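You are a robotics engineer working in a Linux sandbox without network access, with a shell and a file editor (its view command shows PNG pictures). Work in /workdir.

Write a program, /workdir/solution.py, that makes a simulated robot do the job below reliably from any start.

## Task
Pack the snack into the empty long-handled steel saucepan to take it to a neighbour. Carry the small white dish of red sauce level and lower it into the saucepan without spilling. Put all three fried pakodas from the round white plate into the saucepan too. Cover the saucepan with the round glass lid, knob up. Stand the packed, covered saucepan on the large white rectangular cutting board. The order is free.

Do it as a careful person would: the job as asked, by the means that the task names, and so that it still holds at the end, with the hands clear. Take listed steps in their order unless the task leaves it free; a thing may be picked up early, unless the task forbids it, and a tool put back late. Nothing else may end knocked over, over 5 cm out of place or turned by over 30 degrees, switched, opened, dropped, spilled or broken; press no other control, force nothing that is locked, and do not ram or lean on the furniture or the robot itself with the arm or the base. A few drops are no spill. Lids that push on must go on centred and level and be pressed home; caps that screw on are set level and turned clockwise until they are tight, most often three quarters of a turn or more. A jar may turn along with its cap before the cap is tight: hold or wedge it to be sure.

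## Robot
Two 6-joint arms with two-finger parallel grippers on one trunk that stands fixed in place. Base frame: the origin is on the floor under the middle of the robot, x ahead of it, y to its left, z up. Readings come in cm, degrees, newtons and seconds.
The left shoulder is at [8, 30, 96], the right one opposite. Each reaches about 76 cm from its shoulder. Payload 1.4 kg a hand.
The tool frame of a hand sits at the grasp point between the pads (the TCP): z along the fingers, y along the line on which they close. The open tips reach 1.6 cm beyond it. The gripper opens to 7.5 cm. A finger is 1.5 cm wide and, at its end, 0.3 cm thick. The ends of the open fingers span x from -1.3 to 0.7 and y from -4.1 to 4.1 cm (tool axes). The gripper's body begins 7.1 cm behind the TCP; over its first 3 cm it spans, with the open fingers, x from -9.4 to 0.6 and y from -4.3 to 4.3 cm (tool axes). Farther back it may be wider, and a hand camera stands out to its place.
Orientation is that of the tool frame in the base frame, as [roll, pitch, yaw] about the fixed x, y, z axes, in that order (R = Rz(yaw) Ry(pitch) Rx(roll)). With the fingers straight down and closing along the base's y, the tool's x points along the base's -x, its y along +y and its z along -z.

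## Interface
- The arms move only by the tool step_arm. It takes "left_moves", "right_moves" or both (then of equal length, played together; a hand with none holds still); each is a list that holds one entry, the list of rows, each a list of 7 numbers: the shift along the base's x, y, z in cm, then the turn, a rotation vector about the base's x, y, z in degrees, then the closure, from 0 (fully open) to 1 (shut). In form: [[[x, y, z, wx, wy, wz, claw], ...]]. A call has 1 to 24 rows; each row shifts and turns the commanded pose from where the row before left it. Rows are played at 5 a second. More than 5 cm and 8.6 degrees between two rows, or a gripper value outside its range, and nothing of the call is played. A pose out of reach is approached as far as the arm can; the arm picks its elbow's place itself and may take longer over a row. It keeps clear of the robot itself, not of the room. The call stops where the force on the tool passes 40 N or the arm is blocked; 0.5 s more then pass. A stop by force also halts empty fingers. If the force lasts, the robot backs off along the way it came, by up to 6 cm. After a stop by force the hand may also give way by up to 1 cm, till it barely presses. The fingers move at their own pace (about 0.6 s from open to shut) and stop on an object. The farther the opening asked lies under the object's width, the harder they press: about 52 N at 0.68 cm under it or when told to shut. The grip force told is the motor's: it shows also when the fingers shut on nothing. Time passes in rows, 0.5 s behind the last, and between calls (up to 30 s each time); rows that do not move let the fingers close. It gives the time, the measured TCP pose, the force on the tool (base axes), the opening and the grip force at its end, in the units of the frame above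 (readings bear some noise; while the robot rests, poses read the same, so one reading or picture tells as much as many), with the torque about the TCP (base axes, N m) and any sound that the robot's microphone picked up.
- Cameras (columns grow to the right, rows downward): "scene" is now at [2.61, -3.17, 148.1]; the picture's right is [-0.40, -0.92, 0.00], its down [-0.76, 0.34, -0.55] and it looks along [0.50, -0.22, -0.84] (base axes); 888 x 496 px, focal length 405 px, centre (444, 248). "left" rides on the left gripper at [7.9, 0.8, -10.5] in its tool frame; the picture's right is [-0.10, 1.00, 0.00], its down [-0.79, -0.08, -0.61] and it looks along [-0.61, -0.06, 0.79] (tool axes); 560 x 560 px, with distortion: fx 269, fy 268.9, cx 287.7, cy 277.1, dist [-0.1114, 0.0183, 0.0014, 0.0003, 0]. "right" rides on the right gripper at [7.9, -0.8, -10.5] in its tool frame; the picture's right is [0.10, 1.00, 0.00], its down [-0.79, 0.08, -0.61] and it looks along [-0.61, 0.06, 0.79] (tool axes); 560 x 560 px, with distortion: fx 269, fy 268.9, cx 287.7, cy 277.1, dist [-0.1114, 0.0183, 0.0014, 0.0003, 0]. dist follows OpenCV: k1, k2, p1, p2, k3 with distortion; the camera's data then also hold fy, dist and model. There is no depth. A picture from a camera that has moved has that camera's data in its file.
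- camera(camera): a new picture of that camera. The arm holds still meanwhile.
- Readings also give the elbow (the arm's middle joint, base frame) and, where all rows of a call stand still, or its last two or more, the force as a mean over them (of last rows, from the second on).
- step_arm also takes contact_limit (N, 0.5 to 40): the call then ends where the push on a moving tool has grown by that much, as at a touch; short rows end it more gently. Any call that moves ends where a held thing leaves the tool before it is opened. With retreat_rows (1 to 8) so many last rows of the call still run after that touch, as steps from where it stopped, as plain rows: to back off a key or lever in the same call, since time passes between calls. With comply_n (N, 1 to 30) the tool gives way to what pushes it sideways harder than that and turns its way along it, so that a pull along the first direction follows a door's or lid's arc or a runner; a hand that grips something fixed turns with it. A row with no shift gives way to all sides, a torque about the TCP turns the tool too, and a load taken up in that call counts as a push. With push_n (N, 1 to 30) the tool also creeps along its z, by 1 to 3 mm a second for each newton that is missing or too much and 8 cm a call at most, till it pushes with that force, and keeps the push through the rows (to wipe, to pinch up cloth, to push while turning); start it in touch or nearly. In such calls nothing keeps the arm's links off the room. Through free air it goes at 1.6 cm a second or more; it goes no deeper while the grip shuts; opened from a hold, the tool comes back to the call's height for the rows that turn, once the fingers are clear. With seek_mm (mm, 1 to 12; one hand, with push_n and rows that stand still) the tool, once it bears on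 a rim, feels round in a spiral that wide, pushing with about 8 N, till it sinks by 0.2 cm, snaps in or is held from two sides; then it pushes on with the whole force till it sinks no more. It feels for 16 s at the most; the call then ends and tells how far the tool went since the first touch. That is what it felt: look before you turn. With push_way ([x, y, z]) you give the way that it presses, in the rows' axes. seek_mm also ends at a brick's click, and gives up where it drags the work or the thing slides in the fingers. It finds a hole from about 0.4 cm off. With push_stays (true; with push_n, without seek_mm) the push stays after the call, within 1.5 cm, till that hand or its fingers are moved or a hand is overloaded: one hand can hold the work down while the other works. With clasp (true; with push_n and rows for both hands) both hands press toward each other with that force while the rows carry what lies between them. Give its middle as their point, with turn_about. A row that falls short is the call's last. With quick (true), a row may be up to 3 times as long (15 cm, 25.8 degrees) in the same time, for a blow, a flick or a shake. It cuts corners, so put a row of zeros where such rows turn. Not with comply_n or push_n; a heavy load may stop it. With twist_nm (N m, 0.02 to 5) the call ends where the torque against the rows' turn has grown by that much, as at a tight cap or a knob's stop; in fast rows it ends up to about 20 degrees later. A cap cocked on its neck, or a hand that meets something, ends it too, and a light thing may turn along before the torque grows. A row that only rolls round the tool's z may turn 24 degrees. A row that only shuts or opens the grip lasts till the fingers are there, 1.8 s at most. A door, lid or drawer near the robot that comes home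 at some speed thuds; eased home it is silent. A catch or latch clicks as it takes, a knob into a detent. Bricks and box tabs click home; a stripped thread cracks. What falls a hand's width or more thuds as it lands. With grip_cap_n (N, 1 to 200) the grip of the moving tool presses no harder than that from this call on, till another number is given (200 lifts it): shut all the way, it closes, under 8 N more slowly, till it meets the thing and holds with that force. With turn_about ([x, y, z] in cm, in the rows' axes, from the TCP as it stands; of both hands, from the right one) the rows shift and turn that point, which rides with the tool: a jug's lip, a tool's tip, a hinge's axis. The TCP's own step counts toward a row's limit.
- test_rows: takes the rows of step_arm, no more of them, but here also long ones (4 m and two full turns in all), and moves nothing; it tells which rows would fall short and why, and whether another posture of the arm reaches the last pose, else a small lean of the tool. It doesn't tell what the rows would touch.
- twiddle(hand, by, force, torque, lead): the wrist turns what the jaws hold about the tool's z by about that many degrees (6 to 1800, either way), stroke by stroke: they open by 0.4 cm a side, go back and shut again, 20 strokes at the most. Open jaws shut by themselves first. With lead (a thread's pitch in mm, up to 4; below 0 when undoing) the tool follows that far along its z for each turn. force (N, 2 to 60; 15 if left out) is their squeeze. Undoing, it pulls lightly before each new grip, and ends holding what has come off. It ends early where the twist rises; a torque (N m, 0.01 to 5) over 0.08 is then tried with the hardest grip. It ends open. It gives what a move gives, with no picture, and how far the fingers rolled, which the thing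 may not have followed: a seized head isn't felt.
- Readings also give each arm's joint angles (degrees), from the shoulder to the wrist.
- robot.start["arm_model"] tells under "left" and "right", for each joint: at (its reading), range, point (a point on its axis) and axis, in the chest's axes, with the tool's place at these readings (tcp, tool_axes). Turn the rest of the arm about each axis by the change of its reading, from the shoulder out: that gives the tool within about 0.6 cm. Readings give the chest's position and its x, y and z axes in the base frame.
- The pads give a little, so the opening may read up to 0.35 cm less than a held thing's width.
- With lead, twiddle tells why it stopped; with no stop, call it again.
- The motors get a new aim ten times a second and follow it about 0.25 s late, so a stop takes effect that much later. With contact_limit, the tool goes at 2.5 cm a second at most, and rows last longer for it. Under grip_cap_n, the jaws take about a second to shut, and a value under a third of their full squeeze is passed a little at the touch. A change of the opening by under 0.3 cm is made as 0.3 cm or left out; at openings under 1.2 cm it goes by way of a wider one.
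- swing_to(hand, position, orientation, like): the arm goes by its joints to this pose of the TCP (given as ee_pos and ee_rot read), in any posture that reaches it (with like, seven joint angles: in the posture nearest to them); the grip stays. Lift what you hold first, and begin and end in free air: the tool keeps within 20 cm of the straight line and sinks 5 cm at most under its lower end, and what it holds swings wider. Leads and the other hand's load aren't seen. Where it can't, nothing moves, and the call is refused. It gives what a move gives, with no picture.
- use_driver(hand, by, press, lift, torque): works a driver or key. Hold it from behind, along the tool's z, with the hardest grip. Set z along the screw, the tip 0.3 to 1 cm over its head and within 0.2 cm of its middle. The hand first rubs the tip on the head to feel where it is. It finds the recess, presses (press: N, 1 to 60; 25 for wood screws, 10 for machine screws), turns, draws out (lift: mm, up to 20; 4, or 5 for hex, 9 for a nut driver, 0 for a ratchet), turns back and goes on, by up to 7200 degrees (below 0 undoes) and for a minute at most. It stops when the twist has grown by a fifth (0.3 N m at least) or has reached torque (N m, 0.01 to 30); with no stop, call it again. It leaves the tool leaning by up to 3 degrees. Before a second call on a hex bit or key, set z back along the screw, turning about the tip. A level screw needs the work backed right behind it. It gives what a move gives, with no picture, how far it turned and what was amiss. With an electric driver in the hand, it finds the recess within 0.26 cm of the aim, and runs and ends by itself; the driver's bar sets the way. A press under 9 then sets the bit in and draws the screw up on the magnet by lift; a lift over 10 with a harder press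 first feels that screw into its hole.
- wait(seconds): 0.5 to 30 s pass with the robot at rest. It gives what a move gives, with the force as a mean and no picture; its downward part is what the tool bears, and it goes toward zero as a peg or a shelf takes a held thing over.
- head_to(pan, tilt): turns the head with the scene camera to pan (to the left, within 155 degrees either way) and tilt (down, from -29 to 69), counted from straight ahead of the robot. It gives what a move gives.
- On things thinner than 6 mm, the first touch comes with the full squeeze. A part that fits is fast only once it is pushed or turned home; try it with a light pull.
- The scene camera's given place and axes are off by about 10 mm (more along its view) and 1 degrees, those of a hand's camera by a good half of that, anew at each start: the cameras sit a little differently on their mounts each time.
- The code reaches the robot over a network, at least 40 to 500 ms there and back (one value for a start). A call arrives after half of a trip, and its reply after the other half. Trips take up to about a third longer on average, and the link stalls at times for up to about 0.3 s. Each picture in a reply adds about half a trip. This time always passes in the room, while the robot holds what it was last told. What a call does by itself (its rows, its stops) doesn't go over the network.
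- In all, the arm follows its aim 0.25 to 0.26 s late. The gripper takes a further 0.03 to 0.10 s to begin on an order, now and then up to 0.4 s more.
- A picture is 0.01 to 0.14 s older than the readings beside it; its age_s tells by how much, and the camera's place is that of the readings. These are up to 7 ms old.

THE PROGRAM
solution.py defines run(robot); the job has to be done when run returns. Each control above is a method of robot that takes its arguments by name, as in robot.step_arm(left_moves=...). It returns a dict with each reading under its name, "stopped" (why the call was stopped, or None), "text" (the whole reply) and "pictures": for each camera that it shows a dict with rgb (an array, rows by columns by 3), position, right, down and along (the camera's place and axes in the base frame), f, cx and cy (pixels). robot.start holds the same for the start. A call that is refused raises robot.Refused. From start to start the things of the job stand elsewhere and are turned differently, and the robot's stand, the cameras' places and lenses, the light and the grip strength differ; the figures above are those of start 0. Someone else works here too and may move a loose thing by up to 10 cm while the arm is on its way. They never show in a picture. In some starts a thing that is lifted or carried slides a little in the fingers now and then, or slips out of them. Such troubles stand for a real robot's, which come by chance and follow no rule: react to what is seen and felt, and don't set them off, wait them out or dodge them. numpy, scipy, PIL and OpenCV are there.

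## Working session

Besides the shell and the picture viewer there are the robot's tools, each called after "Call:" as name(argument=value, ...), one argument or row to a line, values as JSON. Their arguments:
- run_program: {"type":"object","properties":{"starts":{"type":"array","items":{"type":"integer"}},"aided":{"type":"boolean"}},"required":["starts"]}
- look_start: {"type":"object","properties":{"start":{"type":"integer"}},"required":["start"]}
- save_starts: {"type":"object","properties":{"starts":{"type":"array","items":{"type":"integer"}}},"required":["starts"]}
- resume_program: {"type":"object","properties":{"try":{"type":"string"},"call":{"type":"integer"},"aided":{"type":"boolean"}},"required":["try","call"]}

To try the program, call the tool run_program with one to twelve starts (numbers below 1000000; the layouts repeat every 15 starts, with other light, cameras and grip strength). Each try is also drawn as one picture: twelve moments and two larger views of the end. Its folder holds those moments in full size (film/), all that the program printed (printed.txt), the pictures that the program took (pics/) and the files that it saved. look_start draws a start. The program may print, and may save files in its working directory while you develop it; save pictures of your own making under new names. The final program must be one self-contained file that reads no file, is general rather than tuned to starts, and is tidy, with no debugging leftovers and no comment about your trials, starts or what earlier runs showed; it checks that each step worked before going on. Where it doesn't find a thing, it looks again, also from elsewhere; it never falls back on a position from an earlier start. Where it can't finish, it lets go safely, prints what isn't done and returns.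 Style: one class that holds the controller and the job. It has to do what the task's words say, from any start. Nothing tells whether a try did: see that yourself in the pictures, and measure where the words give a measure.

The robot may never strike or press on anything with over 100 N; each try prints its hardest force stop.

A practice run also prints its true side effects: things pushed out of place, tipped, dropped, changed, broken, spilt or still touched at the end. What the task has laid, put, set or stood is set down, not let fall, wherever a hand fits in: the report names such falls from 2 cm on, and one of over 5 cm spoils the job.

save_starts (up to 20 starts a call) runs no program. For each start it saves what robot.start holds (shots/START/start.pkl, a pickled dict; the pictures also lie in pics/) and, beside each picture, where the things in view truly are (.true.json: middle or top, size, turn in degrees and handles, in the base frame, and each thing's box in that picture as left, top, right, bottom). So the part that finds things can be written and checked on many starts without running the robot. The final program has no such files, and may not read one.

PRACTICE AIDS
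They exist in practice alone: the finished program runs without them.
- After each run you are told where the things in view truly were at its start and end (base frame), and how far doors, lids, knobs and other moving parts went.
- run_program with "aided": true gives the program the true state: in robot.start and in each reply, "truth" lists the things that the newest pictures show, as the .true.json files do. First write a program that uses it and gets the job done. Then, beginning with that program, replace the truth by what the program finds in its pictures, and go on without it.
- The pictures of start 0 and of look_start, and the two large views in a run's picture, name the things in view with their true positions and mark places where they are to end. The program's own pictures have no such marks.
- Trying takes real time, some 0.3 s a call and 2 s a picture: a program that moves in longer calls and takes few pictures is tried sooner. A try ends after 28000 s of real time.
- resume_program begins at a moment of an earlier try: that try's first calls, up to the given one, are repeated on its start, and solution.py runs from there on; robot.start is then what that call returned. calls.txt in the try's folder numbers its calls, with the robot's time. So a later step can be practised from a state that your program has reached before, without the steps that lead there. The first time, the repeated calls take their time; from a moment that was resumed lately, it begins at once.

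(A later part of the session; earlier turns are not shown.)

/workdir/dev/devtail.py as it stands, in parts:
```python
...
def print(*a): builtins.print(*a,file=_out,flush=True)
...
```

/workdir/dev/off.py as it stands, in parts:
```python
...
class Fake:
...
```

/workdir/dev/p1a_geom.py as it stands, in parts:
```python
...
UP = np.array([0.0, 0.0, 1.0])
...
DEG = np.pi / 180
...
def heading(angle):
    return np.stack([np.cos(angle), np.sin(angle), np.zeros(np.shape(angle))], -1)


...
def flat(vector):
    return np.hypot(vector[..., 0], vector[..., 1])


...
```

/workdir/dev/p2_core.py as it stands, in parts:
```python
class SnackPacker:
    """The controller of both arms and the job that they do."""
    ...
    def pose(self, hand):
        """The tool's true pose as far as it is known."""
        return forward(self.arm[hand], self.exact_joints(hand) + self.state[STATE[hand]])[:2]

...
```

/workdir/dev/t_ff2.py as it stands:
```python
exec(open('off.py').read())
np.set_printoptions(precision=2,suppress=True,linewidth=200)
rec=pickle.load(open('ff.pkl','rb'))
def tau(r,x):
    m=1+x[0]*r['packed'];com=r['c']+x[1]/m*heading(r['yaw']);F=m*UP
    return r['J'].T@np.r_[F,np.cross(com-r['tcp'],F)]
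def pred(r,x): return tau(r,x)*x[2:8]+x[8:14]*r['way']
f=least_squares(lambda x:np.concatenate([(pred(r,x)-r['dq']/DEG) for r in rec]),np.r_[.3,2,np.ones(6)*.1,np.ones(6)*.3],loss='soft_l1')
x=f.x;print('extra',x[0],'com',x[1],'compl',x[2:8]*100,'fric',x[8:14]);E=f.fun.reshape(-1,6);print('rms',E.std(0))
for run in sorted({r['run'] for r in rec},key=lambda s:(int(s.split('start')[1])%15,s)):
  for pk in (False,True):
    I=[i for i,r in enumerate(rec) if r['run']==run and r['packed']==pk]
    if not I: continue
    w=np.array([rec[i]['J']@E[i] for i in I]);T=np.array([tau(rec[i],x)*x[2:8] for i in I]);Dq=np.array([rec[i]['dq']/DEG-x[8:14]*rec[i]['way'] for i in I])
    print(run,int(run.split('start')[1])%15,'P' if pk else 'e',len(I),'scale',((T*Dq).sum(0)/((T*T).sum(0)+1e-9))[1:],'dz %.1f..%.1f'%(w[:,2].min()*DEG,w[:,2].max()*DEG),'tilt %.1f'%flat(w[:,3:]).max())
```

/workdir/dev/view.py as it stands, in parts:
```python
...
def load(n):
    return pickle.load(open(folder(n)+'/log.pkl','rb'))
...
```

```bash
cd /workdir/dev; for f in e9.py e10.py e11.py; do echo "--- $f"; cat $f | cut -c1-220; done; cat ed.py; cat >> t_ff2.py <<'E'
print('no friction, fixed constants')
C=np.array([0,1/8000,1/8000,1/1070,1/1070,1/1070])
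for W0,W1 in ((6.4,8.1),(6.6,8.6),(6.8,9.0)):
    o={False:[],True:[]}
    for r in rec:
        W=W1 if r['packed'] else W0;com=r['c']+16/W*heading(r['yaw']);F=W*UP
        e=r['J']@(C*(r['J'].T@np.r_[F,np.cross(com-r['tcp'],F)])-r['dq']);o[r['packed']].append([e[2],flat(e[:3]),flat(e[3:])/DEG])
    for k in o: print(W0,W1,k,np.percentile(o[k],[0,10,50,90,100],axis=0).T.round(1).tolist())
E
python t_ff2.py | tail -7
```

```text
--- e9.py
def main(b):
    Dev.SNAP=('pakoda','dish')
    def bt(n):
        if n=='pakoda': GRIPS[n].force=(5,12,30)[min(len(b.packed),2)]
    b.before_take=bt
    b.do_job()
--- e10.py
def truths(b,n='pakoda'): return copy.deepcopy(b.spy.truth.get(NAMES[n]))
def pak(b,rng,count):
    h='left';b.trials=[]
    for trial in range(count):
        try:
            if trial%3==0 or not b.loose or lost:
                mid=b.pakoda_level(b.rim('plate'));b.claw[h]=1-5.4/7.5
                view=b.look(h,mid+circle(9,16),leaning(b.radial(h,mid),30*DEG,degrees(-50,50,25)))
                b.sight(view,'plate');b.loose=b.see_pakodas(view,[],mid,8.5);lost=False
            if not b.loose: return
            k=rng.integers(len(b.loose));b.loose.insert(0,b.loose.pop(k));middle=b.loose[0]
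            kind='A';force=float(rng.choice([2.5,5]))
            radial=b.radial(h,middle);body=hand_points(5.4,b.mount[h],1.2)
            if kind=='A':
                x=rng.uniform(-0.9,0.5);z=float(rng.choice([0.7,0.25]));tilt,roll,swing=grid(degrees(4,22,6),degrees(-100,100,20),degrees(-50,50,10));inh=np.array([x,0,z]);lik=-np.abs(tilt-6*DEG)
            else:
                tilt,roll,swing=grid(degrees(37,43,3),degrees(170,190,10),degrees(-100,100,10));inh=np.array([-1.2,0,-0.3]);lik=-np.abs(tilt-43*DEG)
            rots=leaning(radial+swing,tilt,roll);pos=middle-rots@inh
            lik=lik-2*np.abs(rots[:,2,1])+0.5*rng.random(len(lik))
            sc=b.rate(h,[(pos+3.5*UP,rots),(pos,rots)],lik,body,b.obstacles('pakoda','floors','counter'),0.9)
            if np.isinf(sc.max()): print('no grasp',kind);continue
            pos,rot=pos[sc.argmax()],rots[sc.argmax()];b.claw[h]=1-5.4/7.5
            b.travel(h,pos+3.5*UP,rot);b.move(h,pos+3.5*UP,rot,within=0.45)
            rec=dict(kind=kind,force=force,inh=inh,rot=rot,p0=len(b.spy.log));place=b.check_place(h,'pakoda')
            if place is None or flat(place-middle)>1.5: lost=True;continue
            pos=pos+place-middle;b.way_out[h]=[(pos+3.5*UP,rot)]
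            rec['short']=b.move(h,pos,rot,pace=0.9,within=0.25);rec['pos']=pos;rec['place']=place;rec['at']=b.pose(h);b.picture(h);rec['t0']=truths(b)
            b.set_gap(h,0,force);rec['gap']=b.gap(h);rec['closed']=b.pose(h);b.picture(h);rec['t1']=truths(b);b.trials.append(rec)
            print('TRIAL',trial,kind,force,inh,'gap',b.gap(h))
            rec['res']='miss'
            if b.gap(h)>1.9:
                b.way_out[h]=();rec['res']='lift'
                st=b.play({h:b.rows_through(h,[(pos+2.3*UP,rot)],0.8)})
                if not st and b.gap(h)>1.9:
                    rec['res']='carry';spots=b.rim('plate')+rng.uniform(0,5.2,60)[:,None]*heading(rng.uniform(0,7,60))
                    ok=[s for s in spots if all(flat(s-o)>4.6 for o in b.loose[1:])];spot=at_height(ok[0],middle[2]) if ok else middle
                    r2=leaning(b.radial(h,spot),22*DEG,rng.uniform(-70,70)*DEG);p2=spot-r2@inh+(0.6 if kind=='A' else 1.2)*UP
                    st=b.play({h:b.rows_through(h,[(pos+4*UP+[-2,0,0],rot),(p2+5*UP+[-6,0,0],r2),(p2+2.5*UP,r2)],2.5)})
                    rec['gap2']=b.gap(h);rec['up']=b.pose(h);rec['t2']=truths(b)
                    if not st and b.gap(h)>1.9:
                        rec['res']='ok';b.play({h:b.rows_through(h,[(p2,r2)],1.0)});b.loose[0]=spot;b.way_out[h]=[(p2+3.5*UP,r2)]
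            print('RESULT',trial,kind,force,inh,rec['res']);lost=rec['res']!='ok'
            b.set_gap(h,max(b.gap(h)+0.8,4));b.withdraw(h)
        except Setback as s: print('Setback',s);lost=True;b.set_gap(h,5.4)
def lids(b,rng):
    h='right';b.trials=[]
    for off,wig in ((1.3,0),(0.9,0),(1.3,1),(0.6,0),(1.7,1),(0,0)):
        try:
            d=off*heading(rng.uniform(0,7))
            def planner():
                spots=b.resting('lid',b.rim('pan')+d,b.base['pan']+LID_ON_PAN)
                g=b.held.grasp if b.held else b.grasps(h,'lid')
                return b.plan_carry(h,'lid',spots,np.zeros((1,1)),('pan','handle'),spots[0]+4*UP,g)
            b.take(h,'lid',planner);plan=planner();b.travel(h,*plan.keys[0]);b.move(h,*plan.keys[1],pace=1.0)
            b.picture(h);b.tell('pan',b.rim('pan'));b.tell('lid');b.way_out[h]=plan.keys[1::-1]
            b.land(*plan.keys[2])
            if wig:
                ring=np.vstack([np.zeros(3),circle(1.3,12),circle(1.3,12)[:1],np.zeros(3)])
                rows=[np.r_[0,0,-0.5,0,0,0]]+[np.r_[s,0,0,0] for s in np.diff(ring,axis=0)]+[np.zeros(6)]
                b.play({h:rows});b.say(h,'wiggled');b.tell('lid');b.tell('pan')
            b.let_go();b.withdraw(h);print('LID',off,wig,d);b.tell('pan')
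            b.look_at(h,'lid');b.park(h);b.sight(b.picture('scene'),'lid')
        except Setback as s:
            print('Setback',s);b.put_back()
def pans(b,rng):
    h='right'
    for k in range(3):
        try:
            home=b.rim('pan').copy()
            def planner(): return b.plan_carry(h,'pan',b.resting('pan',home,0),np.zeros((1,1)),())
            b.take(h,'pan',planner);p,R=b.pose(h);print('tilt',np.arccos(-R[2,2])/DEG)
            for j in range(8):
                b.play({h:b.rows_through(h,[(p+[6,-8,4] if j%2==0 else p+[0,0,1],R)],1.3)});b.say(h,'carry')
                c,t=b.true('pan');tcp,tool=b.pose(h);print('   in hand',(c-tcp)@tool,'tilt',t['tilt'],'z',c[2],t['foot_top_z'])
            b.set_down(planner)
        except Setback as s:
            print('Setback',s);b.recover()
def main(b):
    key=tuple(b.spy.start['head pan, tilt']);x=b.spy.start['left_ee_pos'];print(key,x)
    rng=np.random.default_rng(int(abs(key[0]*1000+key[1]*10+x[0]*7777)))
    b.prepare();b.survey();b.calibrate()
    near=lambda k:abs(key[0]-k[0])+abs(key[1]-k[1])<0.7
    if near((-23.8,56.6)): pans(b,rng);b.park('right');pak(b,rng,6)
    elif near((-8.8,55.4)) or near((-14.6,42.3)) or near((-11.9,52.8)): lids(b,rng)
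    else: pak(b,rng,15)
--- e11.py
def main(b):
    rng=np.random.default_rng(int(abs(b.reading['left_ee_pos'][0])*1000))
    b.prepare();b.survey();h='left'
    for roll in (-60,60): b.look_at(h,'plate',roll=roll*DEG)
    b.see_loose(b.look_at(h,'plate'))
    grip=GRIPS['pakoda']
    for k in range(24):
        try:
            if k%8==0: b.loose=b.loose[1:]+b.loose[:1]
            PAKODA_IN_HAND[0]=(0.03,-0.45,-0.85)[k%3]
            b.claw[h]=1-grip.gap/7.5
            G=b.grasps(h,'pakoda');i=(G.scores+rng.gumbel(size=len(G.scores))*0.5-3*np.arccos(-G.rots[:,2,2])).argmax()
            p,R=G.positions[i],G.rots[i]
            b.travel(h,p+3.5*UP,R);b.move(h,p+3.5*UP,R,within=0.45)
            was=b.loose[0];place=b.find(b.picture(h),'pakoda')
            if place is None or flat(place-was)>1.5:
                b.see_loose(b.look_at(h,'plate'));continue
            p=p+place-was
            b.move(h,p,R,pace=0.9,within=0.25)
            c0,t0=b.true('pakoda',place);b.set_gap(h,0,3);g0=b.gap(h);f0=b.reading[h+'_grasp_force'];c1,t1=b.true('pakoda',c0)
            up=[np.r_[0,0,0.6,0,0,0]]*4;shake=[np.r_[s,0,0,0,0,0] for s in (1,-1,-1,1,1,-1,-1,1)]+[np.zeros(6)]*4
            st=b.play({h:up+shake});g1=b.gap(h);c2,t2=b.true('pakoda',c1);pic=len(b.spy.log);b.picture(h)
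            print(f"TRIAL x {PAKODA_IN_HAND[0]} size {t0['size'][0]} ang {wrap(2*(bearing(R[:,1])-t0['yaw']*DEG))/2/DEG:.0f} t0 {t0['tilt']} tool {np.arccos(-R[2,2])/DEG:.0f} g0 {g0:.2f} F {f0} g1 {g1:.2f} st {int(bool(s
            b.move(h,p+0.15*UP,R,pace=0.9,within=0.5);b.set_gap(h,max(g1+1,4));b.move(h,p+3.5*UP,R,within=1)
            b.loose[0]=at_height(place+b.true('pakoda',c2)[0]-c0,place[2])
        except Setback as e:
            print('Setback',e);b.see_loose(b.look_at(h,'plate'))
def sub(f,a,b,n=1):
    s=open(f).read();assert s.count(a)>=1,(f,a);assert n==0 or s.count(a)==n,(f,a,s.count(a));open(f,'w').write(s.replace(a,b))
def block(f,start,end,new):
    s=open(f).read();i=s.index(start);j=s.index(end,i) if end else len(s);open(f,'w').write(s[:i]+new+s[j:])
G,P,C,M,L,J='p1a_geom.py','p1c_pics.py','p2_core.py','p3_move.py','p4_look.py','p5_job.py'
no friction, fixed constants
6.4 8.1 False [[-1.4, -0.9, -0.1, 0.7, 1.2], [0.0, 0.1, 0.2, 0.5, 0.8], [0.1, 0.4, 1.0, 1.5, 2.1]]
6.4 8.1 True [[-1.4, -1.1, 0.4, 1.1, 2.1], [0.0, 0.1, 0.3, 0.5, 0.8], [0.2, 0.5, 1.3, 2.1, 4.7]]
6.6 8.6 False [[-1.3, -0.8, 0.0, 0.8, 1.3], [0.0, 0.1, 0.2, 0.5, 0.9], [0.2, 0.5, 1.0, 1.5, 2.3]]
6.6 8.6 True [[-1.0, -0.8, 0.8, 1.6, 2.5], [0.0, 0.2, 0.4, 0.6, 0.8], [0.0, 0.5, 1.6, 2.9, 5.6]]
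6.8 9.0 False [[-1.1, -0.7, 0.2, 0.9, 1.4], [0.0, 0.1, 0.2, 0.5, 1.0], [0.1, 0.5, 1.0, 1.7, 2.5]]
6.8 9.0 True [[-0.8, -0.5, 1.1, 1.9, 2.8], [0.0, 0.2, 0.4, 0.7, 1.0], [0.1, 0.5, 2.1, 3.5, 6.4]]
```

```bash
cd /workdir/dev; cat > t_ps.py <<'E'
exec(open('off.py').read())
np.set_printoptions(precision=1,suppress=True,linewidth=200)
for d in sorted(sum([glob.glob(f'../runs/{int(r):03d}_start*') for r in sys.argv[1].split(',')],[])):
    try: D=pickle.load(open(d+'/log.pkl','rb'))
    except Exception: continue
    r=Fake();r.start=D['start'];b=SnackPacker(r);h='right';b.state[:12]=D['end']['state'][:12]
    series=[];was=False
    for m in D['moves']:
        R=m['read'];b.reading=R
        if h+'_moves' in m['kw']:
            rows=np.array(m['kw'][h+'_moves'][0]);T={t['name']:t for t in R.get('truth') or []}.get('saucepan')
            held=rows[-1,6]==1 and .2<R['right_finger_gap']<1.4
            if held and T:
                p,Q=b.pose(h);c=np.array(T['centre'])-8.3*heading(T['yaw']*DEG)
                if not was: series.append([]);z0=c[2]-p[2];t0=R['time_s'];p0=p
                series[-1].append((R['time_s']-t0,R['right_finger_gap'],c[2]-p[2]-z0,T['tilt'],p[2]-p0[2],m['call']))
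            was=bool(held and (T or was))
    for s in series:
        s=np.array(s)
        if s[0,1]-s[:,1].min()>.1 or s[:,2].min()<-1.2: print(d[8:],int(s[0,5]),' '.join(f'{t:.0f}s:g{g:.2f},dz{z:.1f},t{tl:.0f},h{hh:.0f}' for t,g,z,tl,hh,_ in s[:12]))
    print(end='')
    N=globals().get('N',0)+len(series)
print(N,'grasps')
E
python t_ps.py 13,14,21,22,23,25 | cut -c1-330
```

```text
013_start0 66 0s:g0.79,dz0.0,t2,h0 2s:g0.79,dz0.1,t3,h0 4s:g0.72,dz-1.7,t1,h2 5s:g0.72,dz-2.0,t1,h2 6s:g0.72,dz-2.2,t2,h2 9s:g0.72,dz-2.9,t4,h6 12s:g0.72,dz-2.2,t2,h2 15s:g0.72,dz-2.5,t3,h7 18s:g0.72,dz-2.2,t1,h2 21s:g0.72,dz-2.5,t3,h7 24s:g0.72,dz-2.2,t2,h2 27s:g0.72,dz-2.5,t3,h6
014_start0 177 0s:g0.77,dz0.0,t2,h0 3s:g0.74,dz0.9,t6,h1 5s:g0.74,dz0.7,t5,h2 6s:g0.77,dz0.2,t3,h3 13s:g0.77,dz-1.3,t7,h5 15s:g0.77,dz-2.1,t9,h6 17s:g0.77,dz-0.8,t2,h4 19s:g0.77,dz-0.5,t1,h4 20s:g0.77,dz-0.3,t1,h5 24s:g0.77,dz-0.3,t2,h1 27s:g0.77,dz-0.1,t0,h1 28s:g0.74,dz-0.0,t0,h1
014_start16 218 0s:g0.79,dz0.0,t2,h0 3s:g0.78,dz0.9,t6,h1 5s:g0.78,dz0.3,t4,h2 7s:g0.78,dz-0.0,t3,h4 14s:g0.78,dz-1.3,t6,h5 16s:g0.78,dz-1.7,t8,h5 18s:g0.78,dz-0.5,t2,h5 19s:g0.78,dz-0.2,t2,h4 21s:g0.78,dz-0.2,t2,h4 22s:g0.78,dz-0.2,t2,h5 26s:g0.78,dz-0.2,t2,h1 29s:g0.78,dz-0.1,t1,h1
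014_start18 40 0s:g0.73,dz0.0,t2,h0 3s:g0.74,dz0.6,t6,h1 5s:g0.74,dz0.1,t3,h3 6s:g0.74,dz-0.3,t2,h4 12s:g0.74,dz-2.3,t7,h6 14s:g0.74,dz-1.3,t2,h4 15s:g0.74,dz-0.8,t1,h4 17s:g0.74,dz-0.6,t1,h0 19s:g0.74,dz-0.6,t0,h0
014_start19 197 0s:g0.76,dz0.0,t2,h0 2s:g0.76,dz-0.0,t6,h1 5s:g0.76,dz-0.0,t5,h3 6s:g0.76,dz0.2,t3,h4 13s:g0.76,dz-0.9,t2,h4 16s:g0.76,dz-1.3,t3,h4 17s:g0.76,dz-0.7,t1,h4 18s:g0.76,dz-0.5,t1,h4 19s:g0.76,dz-0.4,t2,h5 23s:g0.76,dz-0.1,t3,h1 26s:g0.76,dz-0.4,t1,h1
014_start2 157 0s:g0.78,dz0.0,t1,h0 3s:g0.78,dz0.3,t4,h1 5s:g0.78,dz0.5,t6,h1 8s:g0.78,dz0.3,t3,h3 10s:g0.78,dz0.0,t3,h4 17s:g0.78,dz-1.0,t3,h5 19s:g0.78,dz-1.3,t4,h5 21s:g0.76,dz-0.4,t4,h2 25s:g0.78,dz0.1,t3,h1 26s:g0.78,dz0.1,t3,h1
014_start21 161 0s:g0.74,dz0.0,t1,h0 3s:g0.74,dz-0.1,t6,h1 5s:g0.74,dz0.0,t5,h2 7s:g0.74,dz0.1,t3,h4 14s:g0.74,dz-0.8,t2,h5 17s:g0.74,dz-1.2,t3,h5 18s:g0.74,dz-0.3,t1,h5 20s:g0.74,dz-0.2,t1,h5 21s:g0.74,dz-0.2,t1,h5 22s:g0.74,dz-0.2,t1,h5 26s:g0.74,dz-0.1,t1,h2 30s:g0.73,dz-0.0,t1,h1
014_start24 175 0s:g0.74,dz0.0,t1,h0 3s:g0.74,dz0.8,t6,h1 5s:g0.74,dz0.4,t4,h2 7s:g0.74,dz0.1,t3,h3 8s:g0.74,dz-0.2,t2,h4 15s:g0.74,dz-1.4,t8,h5 17s:g0.74,dz-1.8,t9,h5 19s:g0.74,dz-0.7,t2,h5 21s:g0.74,dz-0.3,t1,h4 22s:g0.74,dz-0.4,t1,h5 24s:g0.74,dz-0.3,t1,h5 27s:g0.74,dz-0.3,t1,h2
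014_start26 171 0s:g0.60,dz0.0,t1,h0 3s:g0.60,dz-0.4,t4,h1 5s:g0.60,dz-0.6,t5,h1 8s:g0.54,dz-1.1,t3,h1 15s:g0.54,dz-1.1,t6,h4 19s:g0.54,dz-0.6,t2,h1 21s:g0.51,dz-1.3,t3,h4 23s:g0.51,dz-1.0,t2,h2 26s:g0.54,dz-0.5,t2,h1 28s:g0.54,dz-0.4,t1,h1
021_start18 188 0s:g0.78,dz0.0,t1,h0 2s:g0.78,dz0.7,t6,h1 4s:g0.78,dz0.5,t5,h2 6s:g0.78,dz0.0,t2,h4 13s:g0.78,dz-1.3,t4,h5 14s:g0.78,dz-1.4,t5,h5 16s:g0.78,dz-0.5,t1,h5 20s:g0.78,dz-0.3,t2,h2 23s:g0.78,dz-0.2,t1,h1
021_start28 191 0s:g0.78,dz0.0,t1,h0 3s:g0.78,dz0.6,t5,h1 5s:g0.78,dz0.7,t6,h1 7s:g0.78,dz0.1,t3,h3 14s:g0.76,dz-1.5,t4,h5 16s:g0.76,dz-1.7,t4,h5 18s:g0.76,dz-0.7,t1,h5 22s:g0.76,dz-0.5,t4,h2 25s:g0.76,dz-0.2,t4,h1
021_start29 176 0s:g0.78,dz0.0,t2,h0 2s:g0.78,dz0.8,t6,h1 4s:g0.78,dz0.5,t5,h2 6s:g0.78,dz0.1,t3,h4 12s:g0.78,dz-1.3,t6,h5 14s:g0.74,dz-2.2,t9,h5 16s:g0.74,dz-1.1,t3,h5 19s:g0.74,dz-0.5,t4,h2 22s:g0.74,dz-0.3,t4,h1
021_start30 213 0s:g0.80,dz0.0,t2,h0 3s:g0.53,dz-2.3,t1,h2 4s:g0.53,dz-2.4,t1,h2 6s:g0.53,dz-2.6,t1,h2 8s:g0.53,dz-3.4,t4,h3 15s:g0.53,dz-4.9,t13,h6 17s:g0.53,dz-5.5,t15,h7 19s:g0.53,dz-3.7,t6,h5 23s:g0.53,dz-3.3,t4,h4 24s:g0.53,dz-3.5,t5,h4 28s:g0.53,dz-2.8,t7,h4 30s:g0.53,dz-2.7,t5,h3
021_start31 219 0s:g0.77,dz0.0,t2,h0 2s:g0.77,dz0.9,t6,h0 4s:g0.77,dz0.5,t4,h2 6s:g0.77,dz0.0,t4,h4 12s:g0.76,dz-1.3,t6,h5 14s:g0.76,dz-1.7,t8,h5 16s:g0.76,dz-0.6,t2,h4 17s:g0.76,dz-0.3,t1,h4 18s:g0.76,dz-0.1,t2,h5 21s:g0.76,dz-0.2,t3,h2 24s:g0.76,dz-0.0,t0,h1 26s:g0.76,dz0.0,t0,h1
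021_start32 213 0s:g0.82,dz0.0,t2,h0 3s:g0.81,dz0.3,t4,h0 5s:g0.81,dz0.5,t6,h1 7s:g0.81,dz0.1,t3,h2 9s:g0.81,dz0.1,t3,h3 16s:g0.81,dz-0.8,t3,h5 18s:g0.81,dz-1.3,t4,h5 20s:g0.81,dz-0.4,t0,h4 23s:g0.81,dz-0.1,t2,h1 27s:g0.81,dz0.2,t2,h1
021_start34 174 0s:g0.73,dz0.0,t1,h0 2s:g0.73,dz-0.0,t6,h1 5s:g0.73,dz-0.2,t3,h3 6s:g0.73,dz0.2,t2,h4 12s:g0.73,dz-1.1,t3,h4 15s:g0.73,dz-1.5,t4,h4 16s:g0.73,dz-0.8,t1,h4 20s:g0.73,dz-0.4,t1,h2 23s:g0.73,dz-0.4,t0,h1
021_start35 39 0s:g0.61,dz0.0,t2,h0 3s:g0.61,dz-0.8,t6,h1 5s:g0.61,dz-0.7,t5,h2 7s:g0.61,dz-0.5,t2,h4 11s:g0.64,dz-1.5,t8,h5 13s:g0.61,dz-1.2,t3,h5 16s:g0.61,dz-1.1,t3,h1 18s:g0.61,dz-0.9,t3,h1
021_start36 208 0s:g0.74,dz0.0,t0,h0 3s:g0.74,dz-0.1,t5,h1 6s:g0.74,dz-0.0,t5,h2 8s:g0.74,dz0.1,t3,h3 15s:g0.74,dz-1.0,t3,h4 18s:g0.74,dz-1.6,t4,h4 20s:g0.74,dz-0.7,t1,h5 24s:g0.74,dz-0.5,t0,h1 27s:g0.74,dz-0.2,t0,h1
021_start38 233 0s:g0.79,dz0.0,t2,h0 3s:g0.79,dz-0.3,t5,h1 6s:g0.79,dz-0.2,t6,h1 8s:g0.79,dz0.1,t4,h3 10s:g0.79,dz0.2,t3,h3 17s:g0.74,dz-1.2,t3,h5 20s:g0.74,dz-1.8,t3,h5 22s:g0.74,dz-1.4,t2,h5 26s:g0.74,dz-0.9,t3,h2 30s:g0.74,dz-0.6,t2,h2
021_start42 190 0s:g0.78,dz0.0,t2,h0 2s:g0.78,dz1.0,t7,h1 4s:g0.78,dz0.3,t4,h2 6s:g0.78,dz0.0,t4,h4 12s:g0.78,dz-1.1,t6,h5 14s:g0.78,dz-1.6,t8,h5 16s:g0.78,dz-0.6,t2,h4 17s:g0.78,dz-0.3,t1,h4 20s:g0.78,dz-0.1,t2,h1 24s:g0.78,dz0.1,t0,h1 25s:g0.78,dz0.1,t0,h1
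023_start12 193 0s:g0.78,dz0.0,t2,h0 3s:g0.78,dz0.7,t6,h1 5s:g0.78,dz0.6,t5,h2 7s:g0.78,dz0.1,t3,h4 13s:g0.78,dz-1.4,t4,h5 14s:g0.78,dz-1.5,t5,h5 16s:g0.78,dz-0.4,t1,h5 19s:g0.78,dz-0.2,t3,h2 22s:g0.78,dz-0.1,t3,h1
023_start14 188 0s:g0.76,dz0.0,t2,h0 3s:g0.76,dz0.6,t5,h1 5s:g0.76,dz0.5,t5,h2 7s:g0.76,dz0.2,t4,h3 14s:g0.76,dz-1.4,t4,h5 15s:g0.76,dz-1.6,t5,h5 17s:g0.76,dz-0.7,t1,h5 21s:g0.76,dz-0.4,t3,h2 22s:g0.76,dz-0.3,t4,h2 25s:g0.76,dz-0.3,t3,h1
023_start17 218 0s:g0.81,dz0.0,t2,h0 2s:g0.78,dz0.2,t5,h1 4s:g0.78,dz0.3,t4,h2 6s:g0.78,dz0.1,t3,h3 12s:g0.78,dz-1.0,t3,h5 15s:g0.78,dz-1.3,t4,h5 16s:g0.78,dz-0.3,t1,h5 19s:g0.78,dz-0.2,t3,h1 22s:g0.78,dz0.1,t2,h1
023_start20 198 0s:g0.69,dz0.0,t1,h0 2s:g0.69,dz-0.3,t6,h1 5s:g0.69,dz-0.3,t6,h2 6s:g0.69,dz-0.0,t3,h3 13s:g0.69,dz-0.8,t2,h5 15s:g0.69,dz-1.2,t3,h5 17s:g0.69,dz-0.6,t1,h5 20s:g0.69,dz-0.3,t0,h1 23s:g0.67,dz-0.1,t0,h1
023_start26 170 0s:g0.60,dz0.0,t1,h0 3s:g0.60,dz-0.1,t4,h1 5s:g0.60,dz-0.4,t6,h1 8s:g0.57,dz-0.5,t4,h1 13s:g0.57,dz-0.2,t1,h1 18s:g0.57,dz0.8,t8,h4 25s:g0.57,dz0.7,t10,h8 31s:g0.57,dz1.5,t20,h13 33s:g0.57,dz-0.0,t6,h6 37s:g0.57,dz0.0,t1,h3 44s:g0.57,dz-0.1,t1,h6 50s:g0.60,dz0.1,t2,h5
023_start27 227 0s:g0.77,dz0.0,t2,h0 3s:g0.77,dz0.8,t6,h1 6s:g0.77,dz0.5,t5,h2 8s:g0.77,dz0.2,t3,h3 15s:g0.74,dz-2.2,t8,h5 17s:g0.70,dz-2.7,t10,h5 20s:g0.70,dz-1.4,t4,h5 24s:g0.70,dz-0.8,t4,h2 25s:g0.70,dz-0.8,t4,h2 28s:g0.70,dz-0.5,t4,h2
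023_start30 162 0s:g0.80,dz0.0,t2,h0 3s:g0.80,dz0.8,t6,h1 5s:g0.80,dz0.2,t4,h3 7s:g0.80,dz-0.1,t4,h3 13s:g0.80,dz-1.3,t6,h5 16s:g0.80,dz-1.8,t7,h5 18s:g0.80,dz-0.8,t2,h5 21s:g0.80,dz-0.4,t3,h1 24s:g0.80,dz-0.2,t2,h1
023_start33 223 0s:g0.80,dz0.0,t1,h0 2s:g0.78,dz0.7,t6,h1 4s:g0.78,dz0.4,t5,h2 6s:g0.78,dz-0.1,t2,h4 12s:g0.73,dz-1.8,t4,h4 13s:g0.73,dz-1.9,t5,h4 15s:g0.73,dz-1.0,t2,h5 18s:g0.73,dz-0.8,t3,h2 19s:g0.73,dz-0.6,t4,h2 22s:g0.76,dz-0.4,t3,h2
023_start39 182 0s:g0.75,dz0.0,t1,h0 3s:g0.75,dz0.8,t6,h1 5s:g0.75,dz0.3,t4,h2 7s:g0.75,dz0.1,t2,h4 14s:g0.75,dz-1.5,t8,h5 16s:g0.75,dz-2.0,t9,h6 18s:g0.75,dz-0.7,t2,h5 21s:g0.75,dz-0.2,t1,h1 24s:g0.75,dz0.1,t0,h1
023_start41 251 0s:g0.63,dz0.0,t1,h0 2s:g0.62,dz-0.4,t5,h1 4s:g0.62,dz-0.5,t6,h1 7s:g0.56,dz-0.7,t3,h1 11s:g0.58,dz-0.2,t2,h1 16s:g0.58,dz0.6,t9,h5 22s:g0.53,dz1.3,t23,h15 27s:g0.52,dz-1.0,t7,h7 31s:g0.52,dz-1.8,t4,h4 36s:g0.52,dz-0.7,t5,h6 41s:g0.52,dz-0.6,t3,h5 47s:g0.52,dz-2.5,t5,h4
025_start41 223 0s:g0.77,dz0.0,t1,h0 2s:g0.77,dz-0.4,t5,h1 5s:g0.77,dz-0.5,t5,h2 7s:g0.77,dz-0.3,t3,h3 11s:g0.75,dz-0.8,t4,h1 14s:g0.77,dz-0.5,t3,h0 18s:g0.75,dz-0.6,t3,h1 20s:g0.76,dz-1.0,t2,h3 23s:g0.74,dz-1.6,t2,h1 26s:g0.75,dz-1.7,t2,h1 28s:g0.76,dz-1.0,t0,h1 29s:g0.76,dz-0.9,t1,h1
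025_start47 182 0s:g0.82,dz0.0,t2,h0 2s:g0.78,dz0.3,t4,h0 5s:g0.78,dz0.4,t5,h1 8s:g0.78,dz0.2,t3,h3 11s:g0.78,dz0.0,t3,h4 16s:g0.78,dz-0.7,t2,h5 21s:g0.78,dz-2.0,t7,h4 25s:g0.77,dz-0.5,t2,h1 28s:g0.75,dz-1.1,t3,h4 31s:g0.77,dz-0.6,t2,h2 35s:g0.75,dz-0.4,t6,h4 38s:g0.77,dz-0.8,t3,h2
025_start54 202 0s:g0.77,dz0.0,t1,h0 3s:g0.74,dz0.7,t5,h1 5s:g0.77,dz0.5,t4,h2 7s:g0.77,dz0.2,t3,h3 13s:g0.77,dz-0.5,t5,h4 18s:g0.77,dz-1.9,t11,h4 21s:g0.77,dz-0.8,t2,h4 24s:g0.77,dz-0.3,t1,h4 27s:g0.77,dz-0.4,t5,h2 31s:g0.74,dz-0.7,t3,h5 34s:g0.74,dz-0.3,t5,h7 39s:g0.74,dz-0.2,t4,h3
025_start56 239 0s:g0.78,dz0.0,t1,h0 3s:g0.78,dz-0.1,t5,h1 6s:g0.78,dz-0.4,t7,h1 9s:g0.78,dz-0.4,t4,h2 12s:g0.78,dz-0.3,t3,h3 19s:g0.78,dz-0.1,t2,h5 24s:g0.78,dz0.1,t2,h5 29s:g0.74,dz0.1,t3,h1 33s:g0.78,dz1.4,t3,h2 37s:g0.74,dz-0.5,t3,h1 40s:g0.78,dz-4.3,t0,h5 46s:g0.78,dz1.3,t2,h-0
025_start57 221 0s:g0.75,dz0.0,t1,h0 3s:g0.75,dz0.9,t6,h1 5s:g0.75,dz0.7,t5,h2 7s:g0.75,dz0.4,t4,h3 13s:g0.75,dz-0.2,t5,h4 18s:g0.75,dz-1.5,t10,h4 22s:g0.75,dz-0.5,t3,h4 24s:g0.75,dz-0.0,t1,h4 27s:g0.75,dz-0.0,t1,h5 32s:g0.75,dz-0.1,t1,h1 35s:g0.75,dz0.2,t0,h1 36s:g0.75,dz0.2,t0,h1
84 grasps
```

```bash
cd /workdir/dev; ls -la; wc -l p*.py devtail.py e8.py; cat mk.sh ed.py e8.py
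```

```text
total 1231424
drwxr-xr-x 7 agent agent      4096 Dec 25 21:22 .
drwxr-xr-x 8 agent agent      4096 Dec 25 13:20 ..
drwxr-xr-x 2 agent agent      4096 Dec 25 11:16 bak1
drwxr-xr-x 2 agent agent      4096 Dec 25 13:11 bak2
drwxr-xr-x 2 agent agent      4096 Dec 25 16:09 bak3
drwxr-xr-x 2 agent agent      4096 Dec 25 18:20 bak4
drwxr-xr-x 2 agent agent      4096 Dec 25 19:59 bak5
-rw-r--r-- 1 agent agent      3216 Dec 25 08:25 base.py
-rw-r--r-- 1 agent agent      5509 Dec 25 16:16 devtail.py
-rw-r--r-- 1 agent agent      2883 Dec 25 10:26 devtail_old.txt
-rw-r--r-- 1 agent agent       244 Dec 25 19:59 e.py
-rw-r--r-- 1 agent agent      1322 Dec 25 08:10 e1.py
-rw-r--r-- 1 agent agent      5683 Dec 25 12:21 e10.py
-rw-r--r-- 1 agent agent      1879 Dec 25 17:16 e11.py
-rw-r--r-- 1 agent agent      1378 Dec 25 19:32 e12.py
-rw-r--r-- 1 agent agent      1930 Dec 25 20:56 e13.py
-rw-r--r-- 1 agent agent      1789 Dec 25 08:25 e2.py
-rw-r--r-- 1 agent agent       395 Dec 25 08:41 e3.py
-rw-r--r-- 1 agent agent       994 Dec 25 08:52 e4.py
-rw-r--r-- 1 agent agent      2781 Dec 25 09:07 e5.py
-rw-r--r-- 1 agent agent       638 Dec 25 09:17 e6.py
-rw-r--r-- 1 agent agent      2945 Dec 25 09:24 e7.py
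-rw-r--r-- 1 agent agent        28 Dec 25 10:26 e8.py
-rw-r--r-- 1 agent agent       166 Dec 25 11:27 e9.py
-rw-r--r-- 1 agent agent       376 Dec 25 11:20 ed.py
-rw-r--r-- 1 agent agent      1118 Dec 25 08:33 errfit.py
-rw-r--r-- 1 agent agent    273714 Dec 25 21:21 ff.pkl
-rw-r--r-- 1 agent agent      3182 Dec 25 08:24 fing.py
-rw-r--r-- 1 agent agent 656504473 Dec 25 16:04 hd.pkl
-rw-r--r-- 1 agent agent      1753 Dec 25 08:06 kin.py
-rw-r--r-- 1 agent agent  45515531 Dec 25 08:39 known_views.pkl
-rw-r--r-- 1 agent agent       992 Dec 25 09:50 lay.py
-rw-r--r-- 1 agent agent       128 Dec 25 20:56 lead.txt
-rwxr-xr-x 1 agent agent        77 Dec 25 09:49 mk.sh
-rw-r--r-- 1 agent agent       918 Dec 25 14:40 mv.py
-rw-r--r-- 1 agent agent  73160388 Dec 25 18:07 nar.pkl
-rwxr-xr-x 1 agent agent       276 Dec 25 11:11 o.sh
-rw-r--r-- 1 agent agent      2133 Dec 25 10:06 off.py
-rw-r--r-- 1 agent agent     14148 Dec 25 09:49 old_p1.txt
-rw-r--r-- 1 agent agent     14148 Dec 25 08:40 old_p1_geom.txt
-rw-r--r-- 1 agent agent     16915 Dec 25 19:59 p1a_geom.py
-rw-r--r-- 1 agent agent      8826 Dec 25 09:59 p1c_old.txt
-rw-r--r-- 1 agent agent     14132 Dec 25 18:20 p1c_pics.py
-rw-r--r-- 1 agent agent     20302 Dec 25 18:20 p2_core.py
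-rw-r--r-- 1 agent agent     13043 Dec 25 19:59 p3_move.py
-rw-r--r-- 1 agent agent      7491 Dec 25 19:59 p4_look.py
-rw-r--r-- 1 agent agent     22386 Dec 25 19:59 p5_job.py
-rw-r--r-- 1 agent agent       564 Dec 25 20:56 probe.txt
-rw-r--r-- 1 agent agent      1238 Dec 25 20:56 probe_head.txt
-rw-r--r-- 1 agent agent       199 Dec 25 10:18 prof.py
-rw-r--r-- 1 agent agent 462630918 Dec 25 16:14 ring.pkl
-rw-r--r-- 1 agent agent       997 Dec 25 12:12 sheet.py
-rw-r--r-- 1 agent agent      4706 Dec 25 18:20 sim.py
-rw-r--r-- 1 agent agent      1054 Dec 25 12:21 sim10.py
-rwxr-xr-x 1 agent agent       347 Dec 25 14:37 sum.sh
-rw-r--r-- 1 agent agent       524 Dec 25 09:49 t1.py
-rw-r--r-- 1 agent agent       686 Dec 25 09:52 t2.py
-rw-r--r-- 1 agent agent      1064 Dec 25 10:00 t3.py
-rw-r--r-- 1 agent agent       725 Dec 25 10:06 t4.py
-rw-r--r-- 1 agent agent      1072 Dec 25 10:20 t5.py
-rw-r--r-- 1 agent agent       964 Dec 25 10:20 t6.py
-rw-r--r-- 1 agent agent       651 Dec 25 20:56 t_aim.py
-rw-r--r-- 1 agent agent      1127 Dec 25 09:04 t_arm.py
-rw-r--r-- 1 agent agent      1190 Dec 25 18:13 t_bl.py
-rw-r--r-- 1 agent agent      1312 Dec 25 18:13 t_bl2.py
-rw-r--r-- 1 agent agent      1191 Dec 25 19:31 t_bl3.py
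-rw-r--r-- 1 agent agent      1166 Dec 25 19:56 t_bl4.py
-rw-r--r-- 1 agent agent      1083 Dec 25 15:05 t_blk.py
-rw-r--r-- 1 agent agent      1032 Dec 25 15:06 t_blk2.py
-rw-r--r-- 1 agent agent      1865 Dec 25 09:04 t_clear.py
-rw-r--r-- 1 agent agent      1418 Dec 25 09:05 t_clear2.py
-rw-r--r-- 1 agent agent      1171 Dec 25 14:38 t_cov.py
-rw-r--r-- 1 agent agent       881 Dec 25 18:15 t_cr.py
-rw-r--r-- 1 agent agent      1297 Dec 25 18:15 t_cr2.py
-rw-r--r-- 1 agent agent       406 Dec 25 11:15 t_crop.py
-rw-r--r-- 1 agent agent       904 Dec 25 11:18 t_dbg.py
-rw-r--r-- 1 agent agent       666 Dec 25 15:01 t_dish.py
-rw-r--r-- 1 agent agent      1263 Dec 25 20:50 t_ds.py
-rw-r--r-- 1 agent agent      1533 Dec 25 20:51 t_ds2.py
-rw-r--r-- 1 agent agent      1532 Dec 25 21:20 t_ff.py
-rw-r--r-- 1 agent agent      1621 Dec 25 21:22 t_ff2.py
-rw-r--r-- 1 agent agent      1360 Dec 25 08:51 t_grip.py
-rw-r--r-- 1 agent agent      1202 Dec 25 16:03 t_hd.py
-rw-r--r-- 1 agent agent      1690 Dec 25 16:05 t_hd2.py
-rw-r--r-- 1 agent agent       430 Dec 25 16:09 t_hd3.py
-rw-r--r-- 1 agent agent      1221 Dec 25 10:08 t_head.py
-rw-r--r-- 1 agent agent       657 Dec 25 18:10 t_j.py
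-rw-r--r-- 1 agent agent       998 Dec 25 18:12 t_j2.py
-rw-r--r-- 1 agent agent       468 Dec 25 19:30 t_j3.py
-rw-r--r-- 1 agent agent      1018 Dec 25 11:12 t_lag.py
-rw-r--r-- 1 agent agent      1145 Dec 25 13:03 t_lid.py
-rw-r--r-- 1 agent agent      1168 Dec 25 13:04 t_lid2.py
-rw-r--r-- 1 agent agent      1014 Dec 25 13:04 t_lid3.py
-rw-r--r-- 1 agent agent      1001 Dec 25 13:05 t_lid4.py
-rw-r--r-- 1 agent agent       767 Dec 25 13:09 t_lid5.py
-rw-r--r-- 1 agent agent       766 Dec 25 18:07 t_nar.py
-rw-r--r-- 1 agent agent      1036 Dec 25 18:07 t_nar2.py
-rw-r--r-- 1 agent agent      1234 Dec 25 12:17 t_pak.py
-rw-r--r-- 1 agent agent      1750 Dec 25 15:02 t_pk.py
-rw-r--r-- 1 agent agent       586 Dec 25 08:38 t_prof.py
-rw-r--r-- 1 agent agent      3494 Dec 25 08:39 t_prof2.py
-rw-r--r-- 1 agent agent      1290 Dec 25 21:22 t_ps.py
-rw-r--r-- 1 agent agent       578 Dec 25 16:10 t_ring.py
-rw-r--r-- 1 agent agent      1167 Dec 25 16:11 t_ring2.py
-rw-r--r-- 1 agent agent       966 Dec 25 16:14 t_ring3.py
-rw-r--r-- 1 agent agent      1352 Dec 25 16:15 t_ring4.py
-rw-r--r-- 1 agent agent       557 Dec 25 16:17 t_ring5.py
-rw-r--r-- 1 agent agent      1688 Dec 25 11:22 t_sight.py
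-rw-r--r-- 1 agent agent      1262 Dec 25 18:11 t_sl.py
-rw-r--r-- 1 agent agent       955 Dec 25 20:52 t_sl2.py
-rw-r--r-- 1 agent agent       850 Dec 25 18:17 t_tc2.py
-rw-r--r-- 1 agent agent       754 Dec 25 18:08 t_tch.py
-rw-r--r-- 1 agent agent       985 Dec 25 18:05 t_tr.py
-rw-r--r-- 1 agent agent      1553 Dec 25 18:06 t_tr2.py
-rw-r--r-- 1 agent agent       756 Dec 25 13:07 t_tr3.py
-rw-r--r-- 1 agent agent      1726 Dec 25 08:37 t_vis.py
-rw-r--r-- 1 agent agent  22052703 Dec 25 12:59 trials.pkl
-rw-r--r-- 1 agent agent    207688 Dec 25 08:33 true_poses.pkl
-rw-r--r-- 1 agent agent      1326 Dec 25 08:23 view.py
-rw-r--r-- 1 agent agent      6968 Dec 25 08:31 vis0.py
-rw-r--r-- 1 agent agent     16148 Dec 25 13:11 x1.py
   355 p1a_geom.py
   250 p1c_pics.py
   379 p2_core.py
   229 p3_move.py
   130 p4_look.py
   409 p5_job.py
     4 prof.py
    90 devtail.py
     2 e8.py
  1848 total
#!/bin/bash
cd /workdir/dev; cat p[0-9]*.py devtail.py "$@" > ../solution.py
def sub(f,a,b,n=1):
    s=open(f).read();assert s.count(a)>=1,(f,a);assert n==0 or s.count(a)==n,(f,a,s.count(a));open(f,'w').write(s.replace(a,b))
def block(f,start,end,new):
    s=open(f).read();i=s.index(start);j=s.index(end,i) if end else len(s);open(f,'w').write(s[:i]+new+s[j:])
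G,P,C,M,L,J='p1a_geom.py','p1c_pics.py','p2_core.py','p3_move.py','p4_look.py','p5_job.py'
def main(b):
    b.do_job()
```

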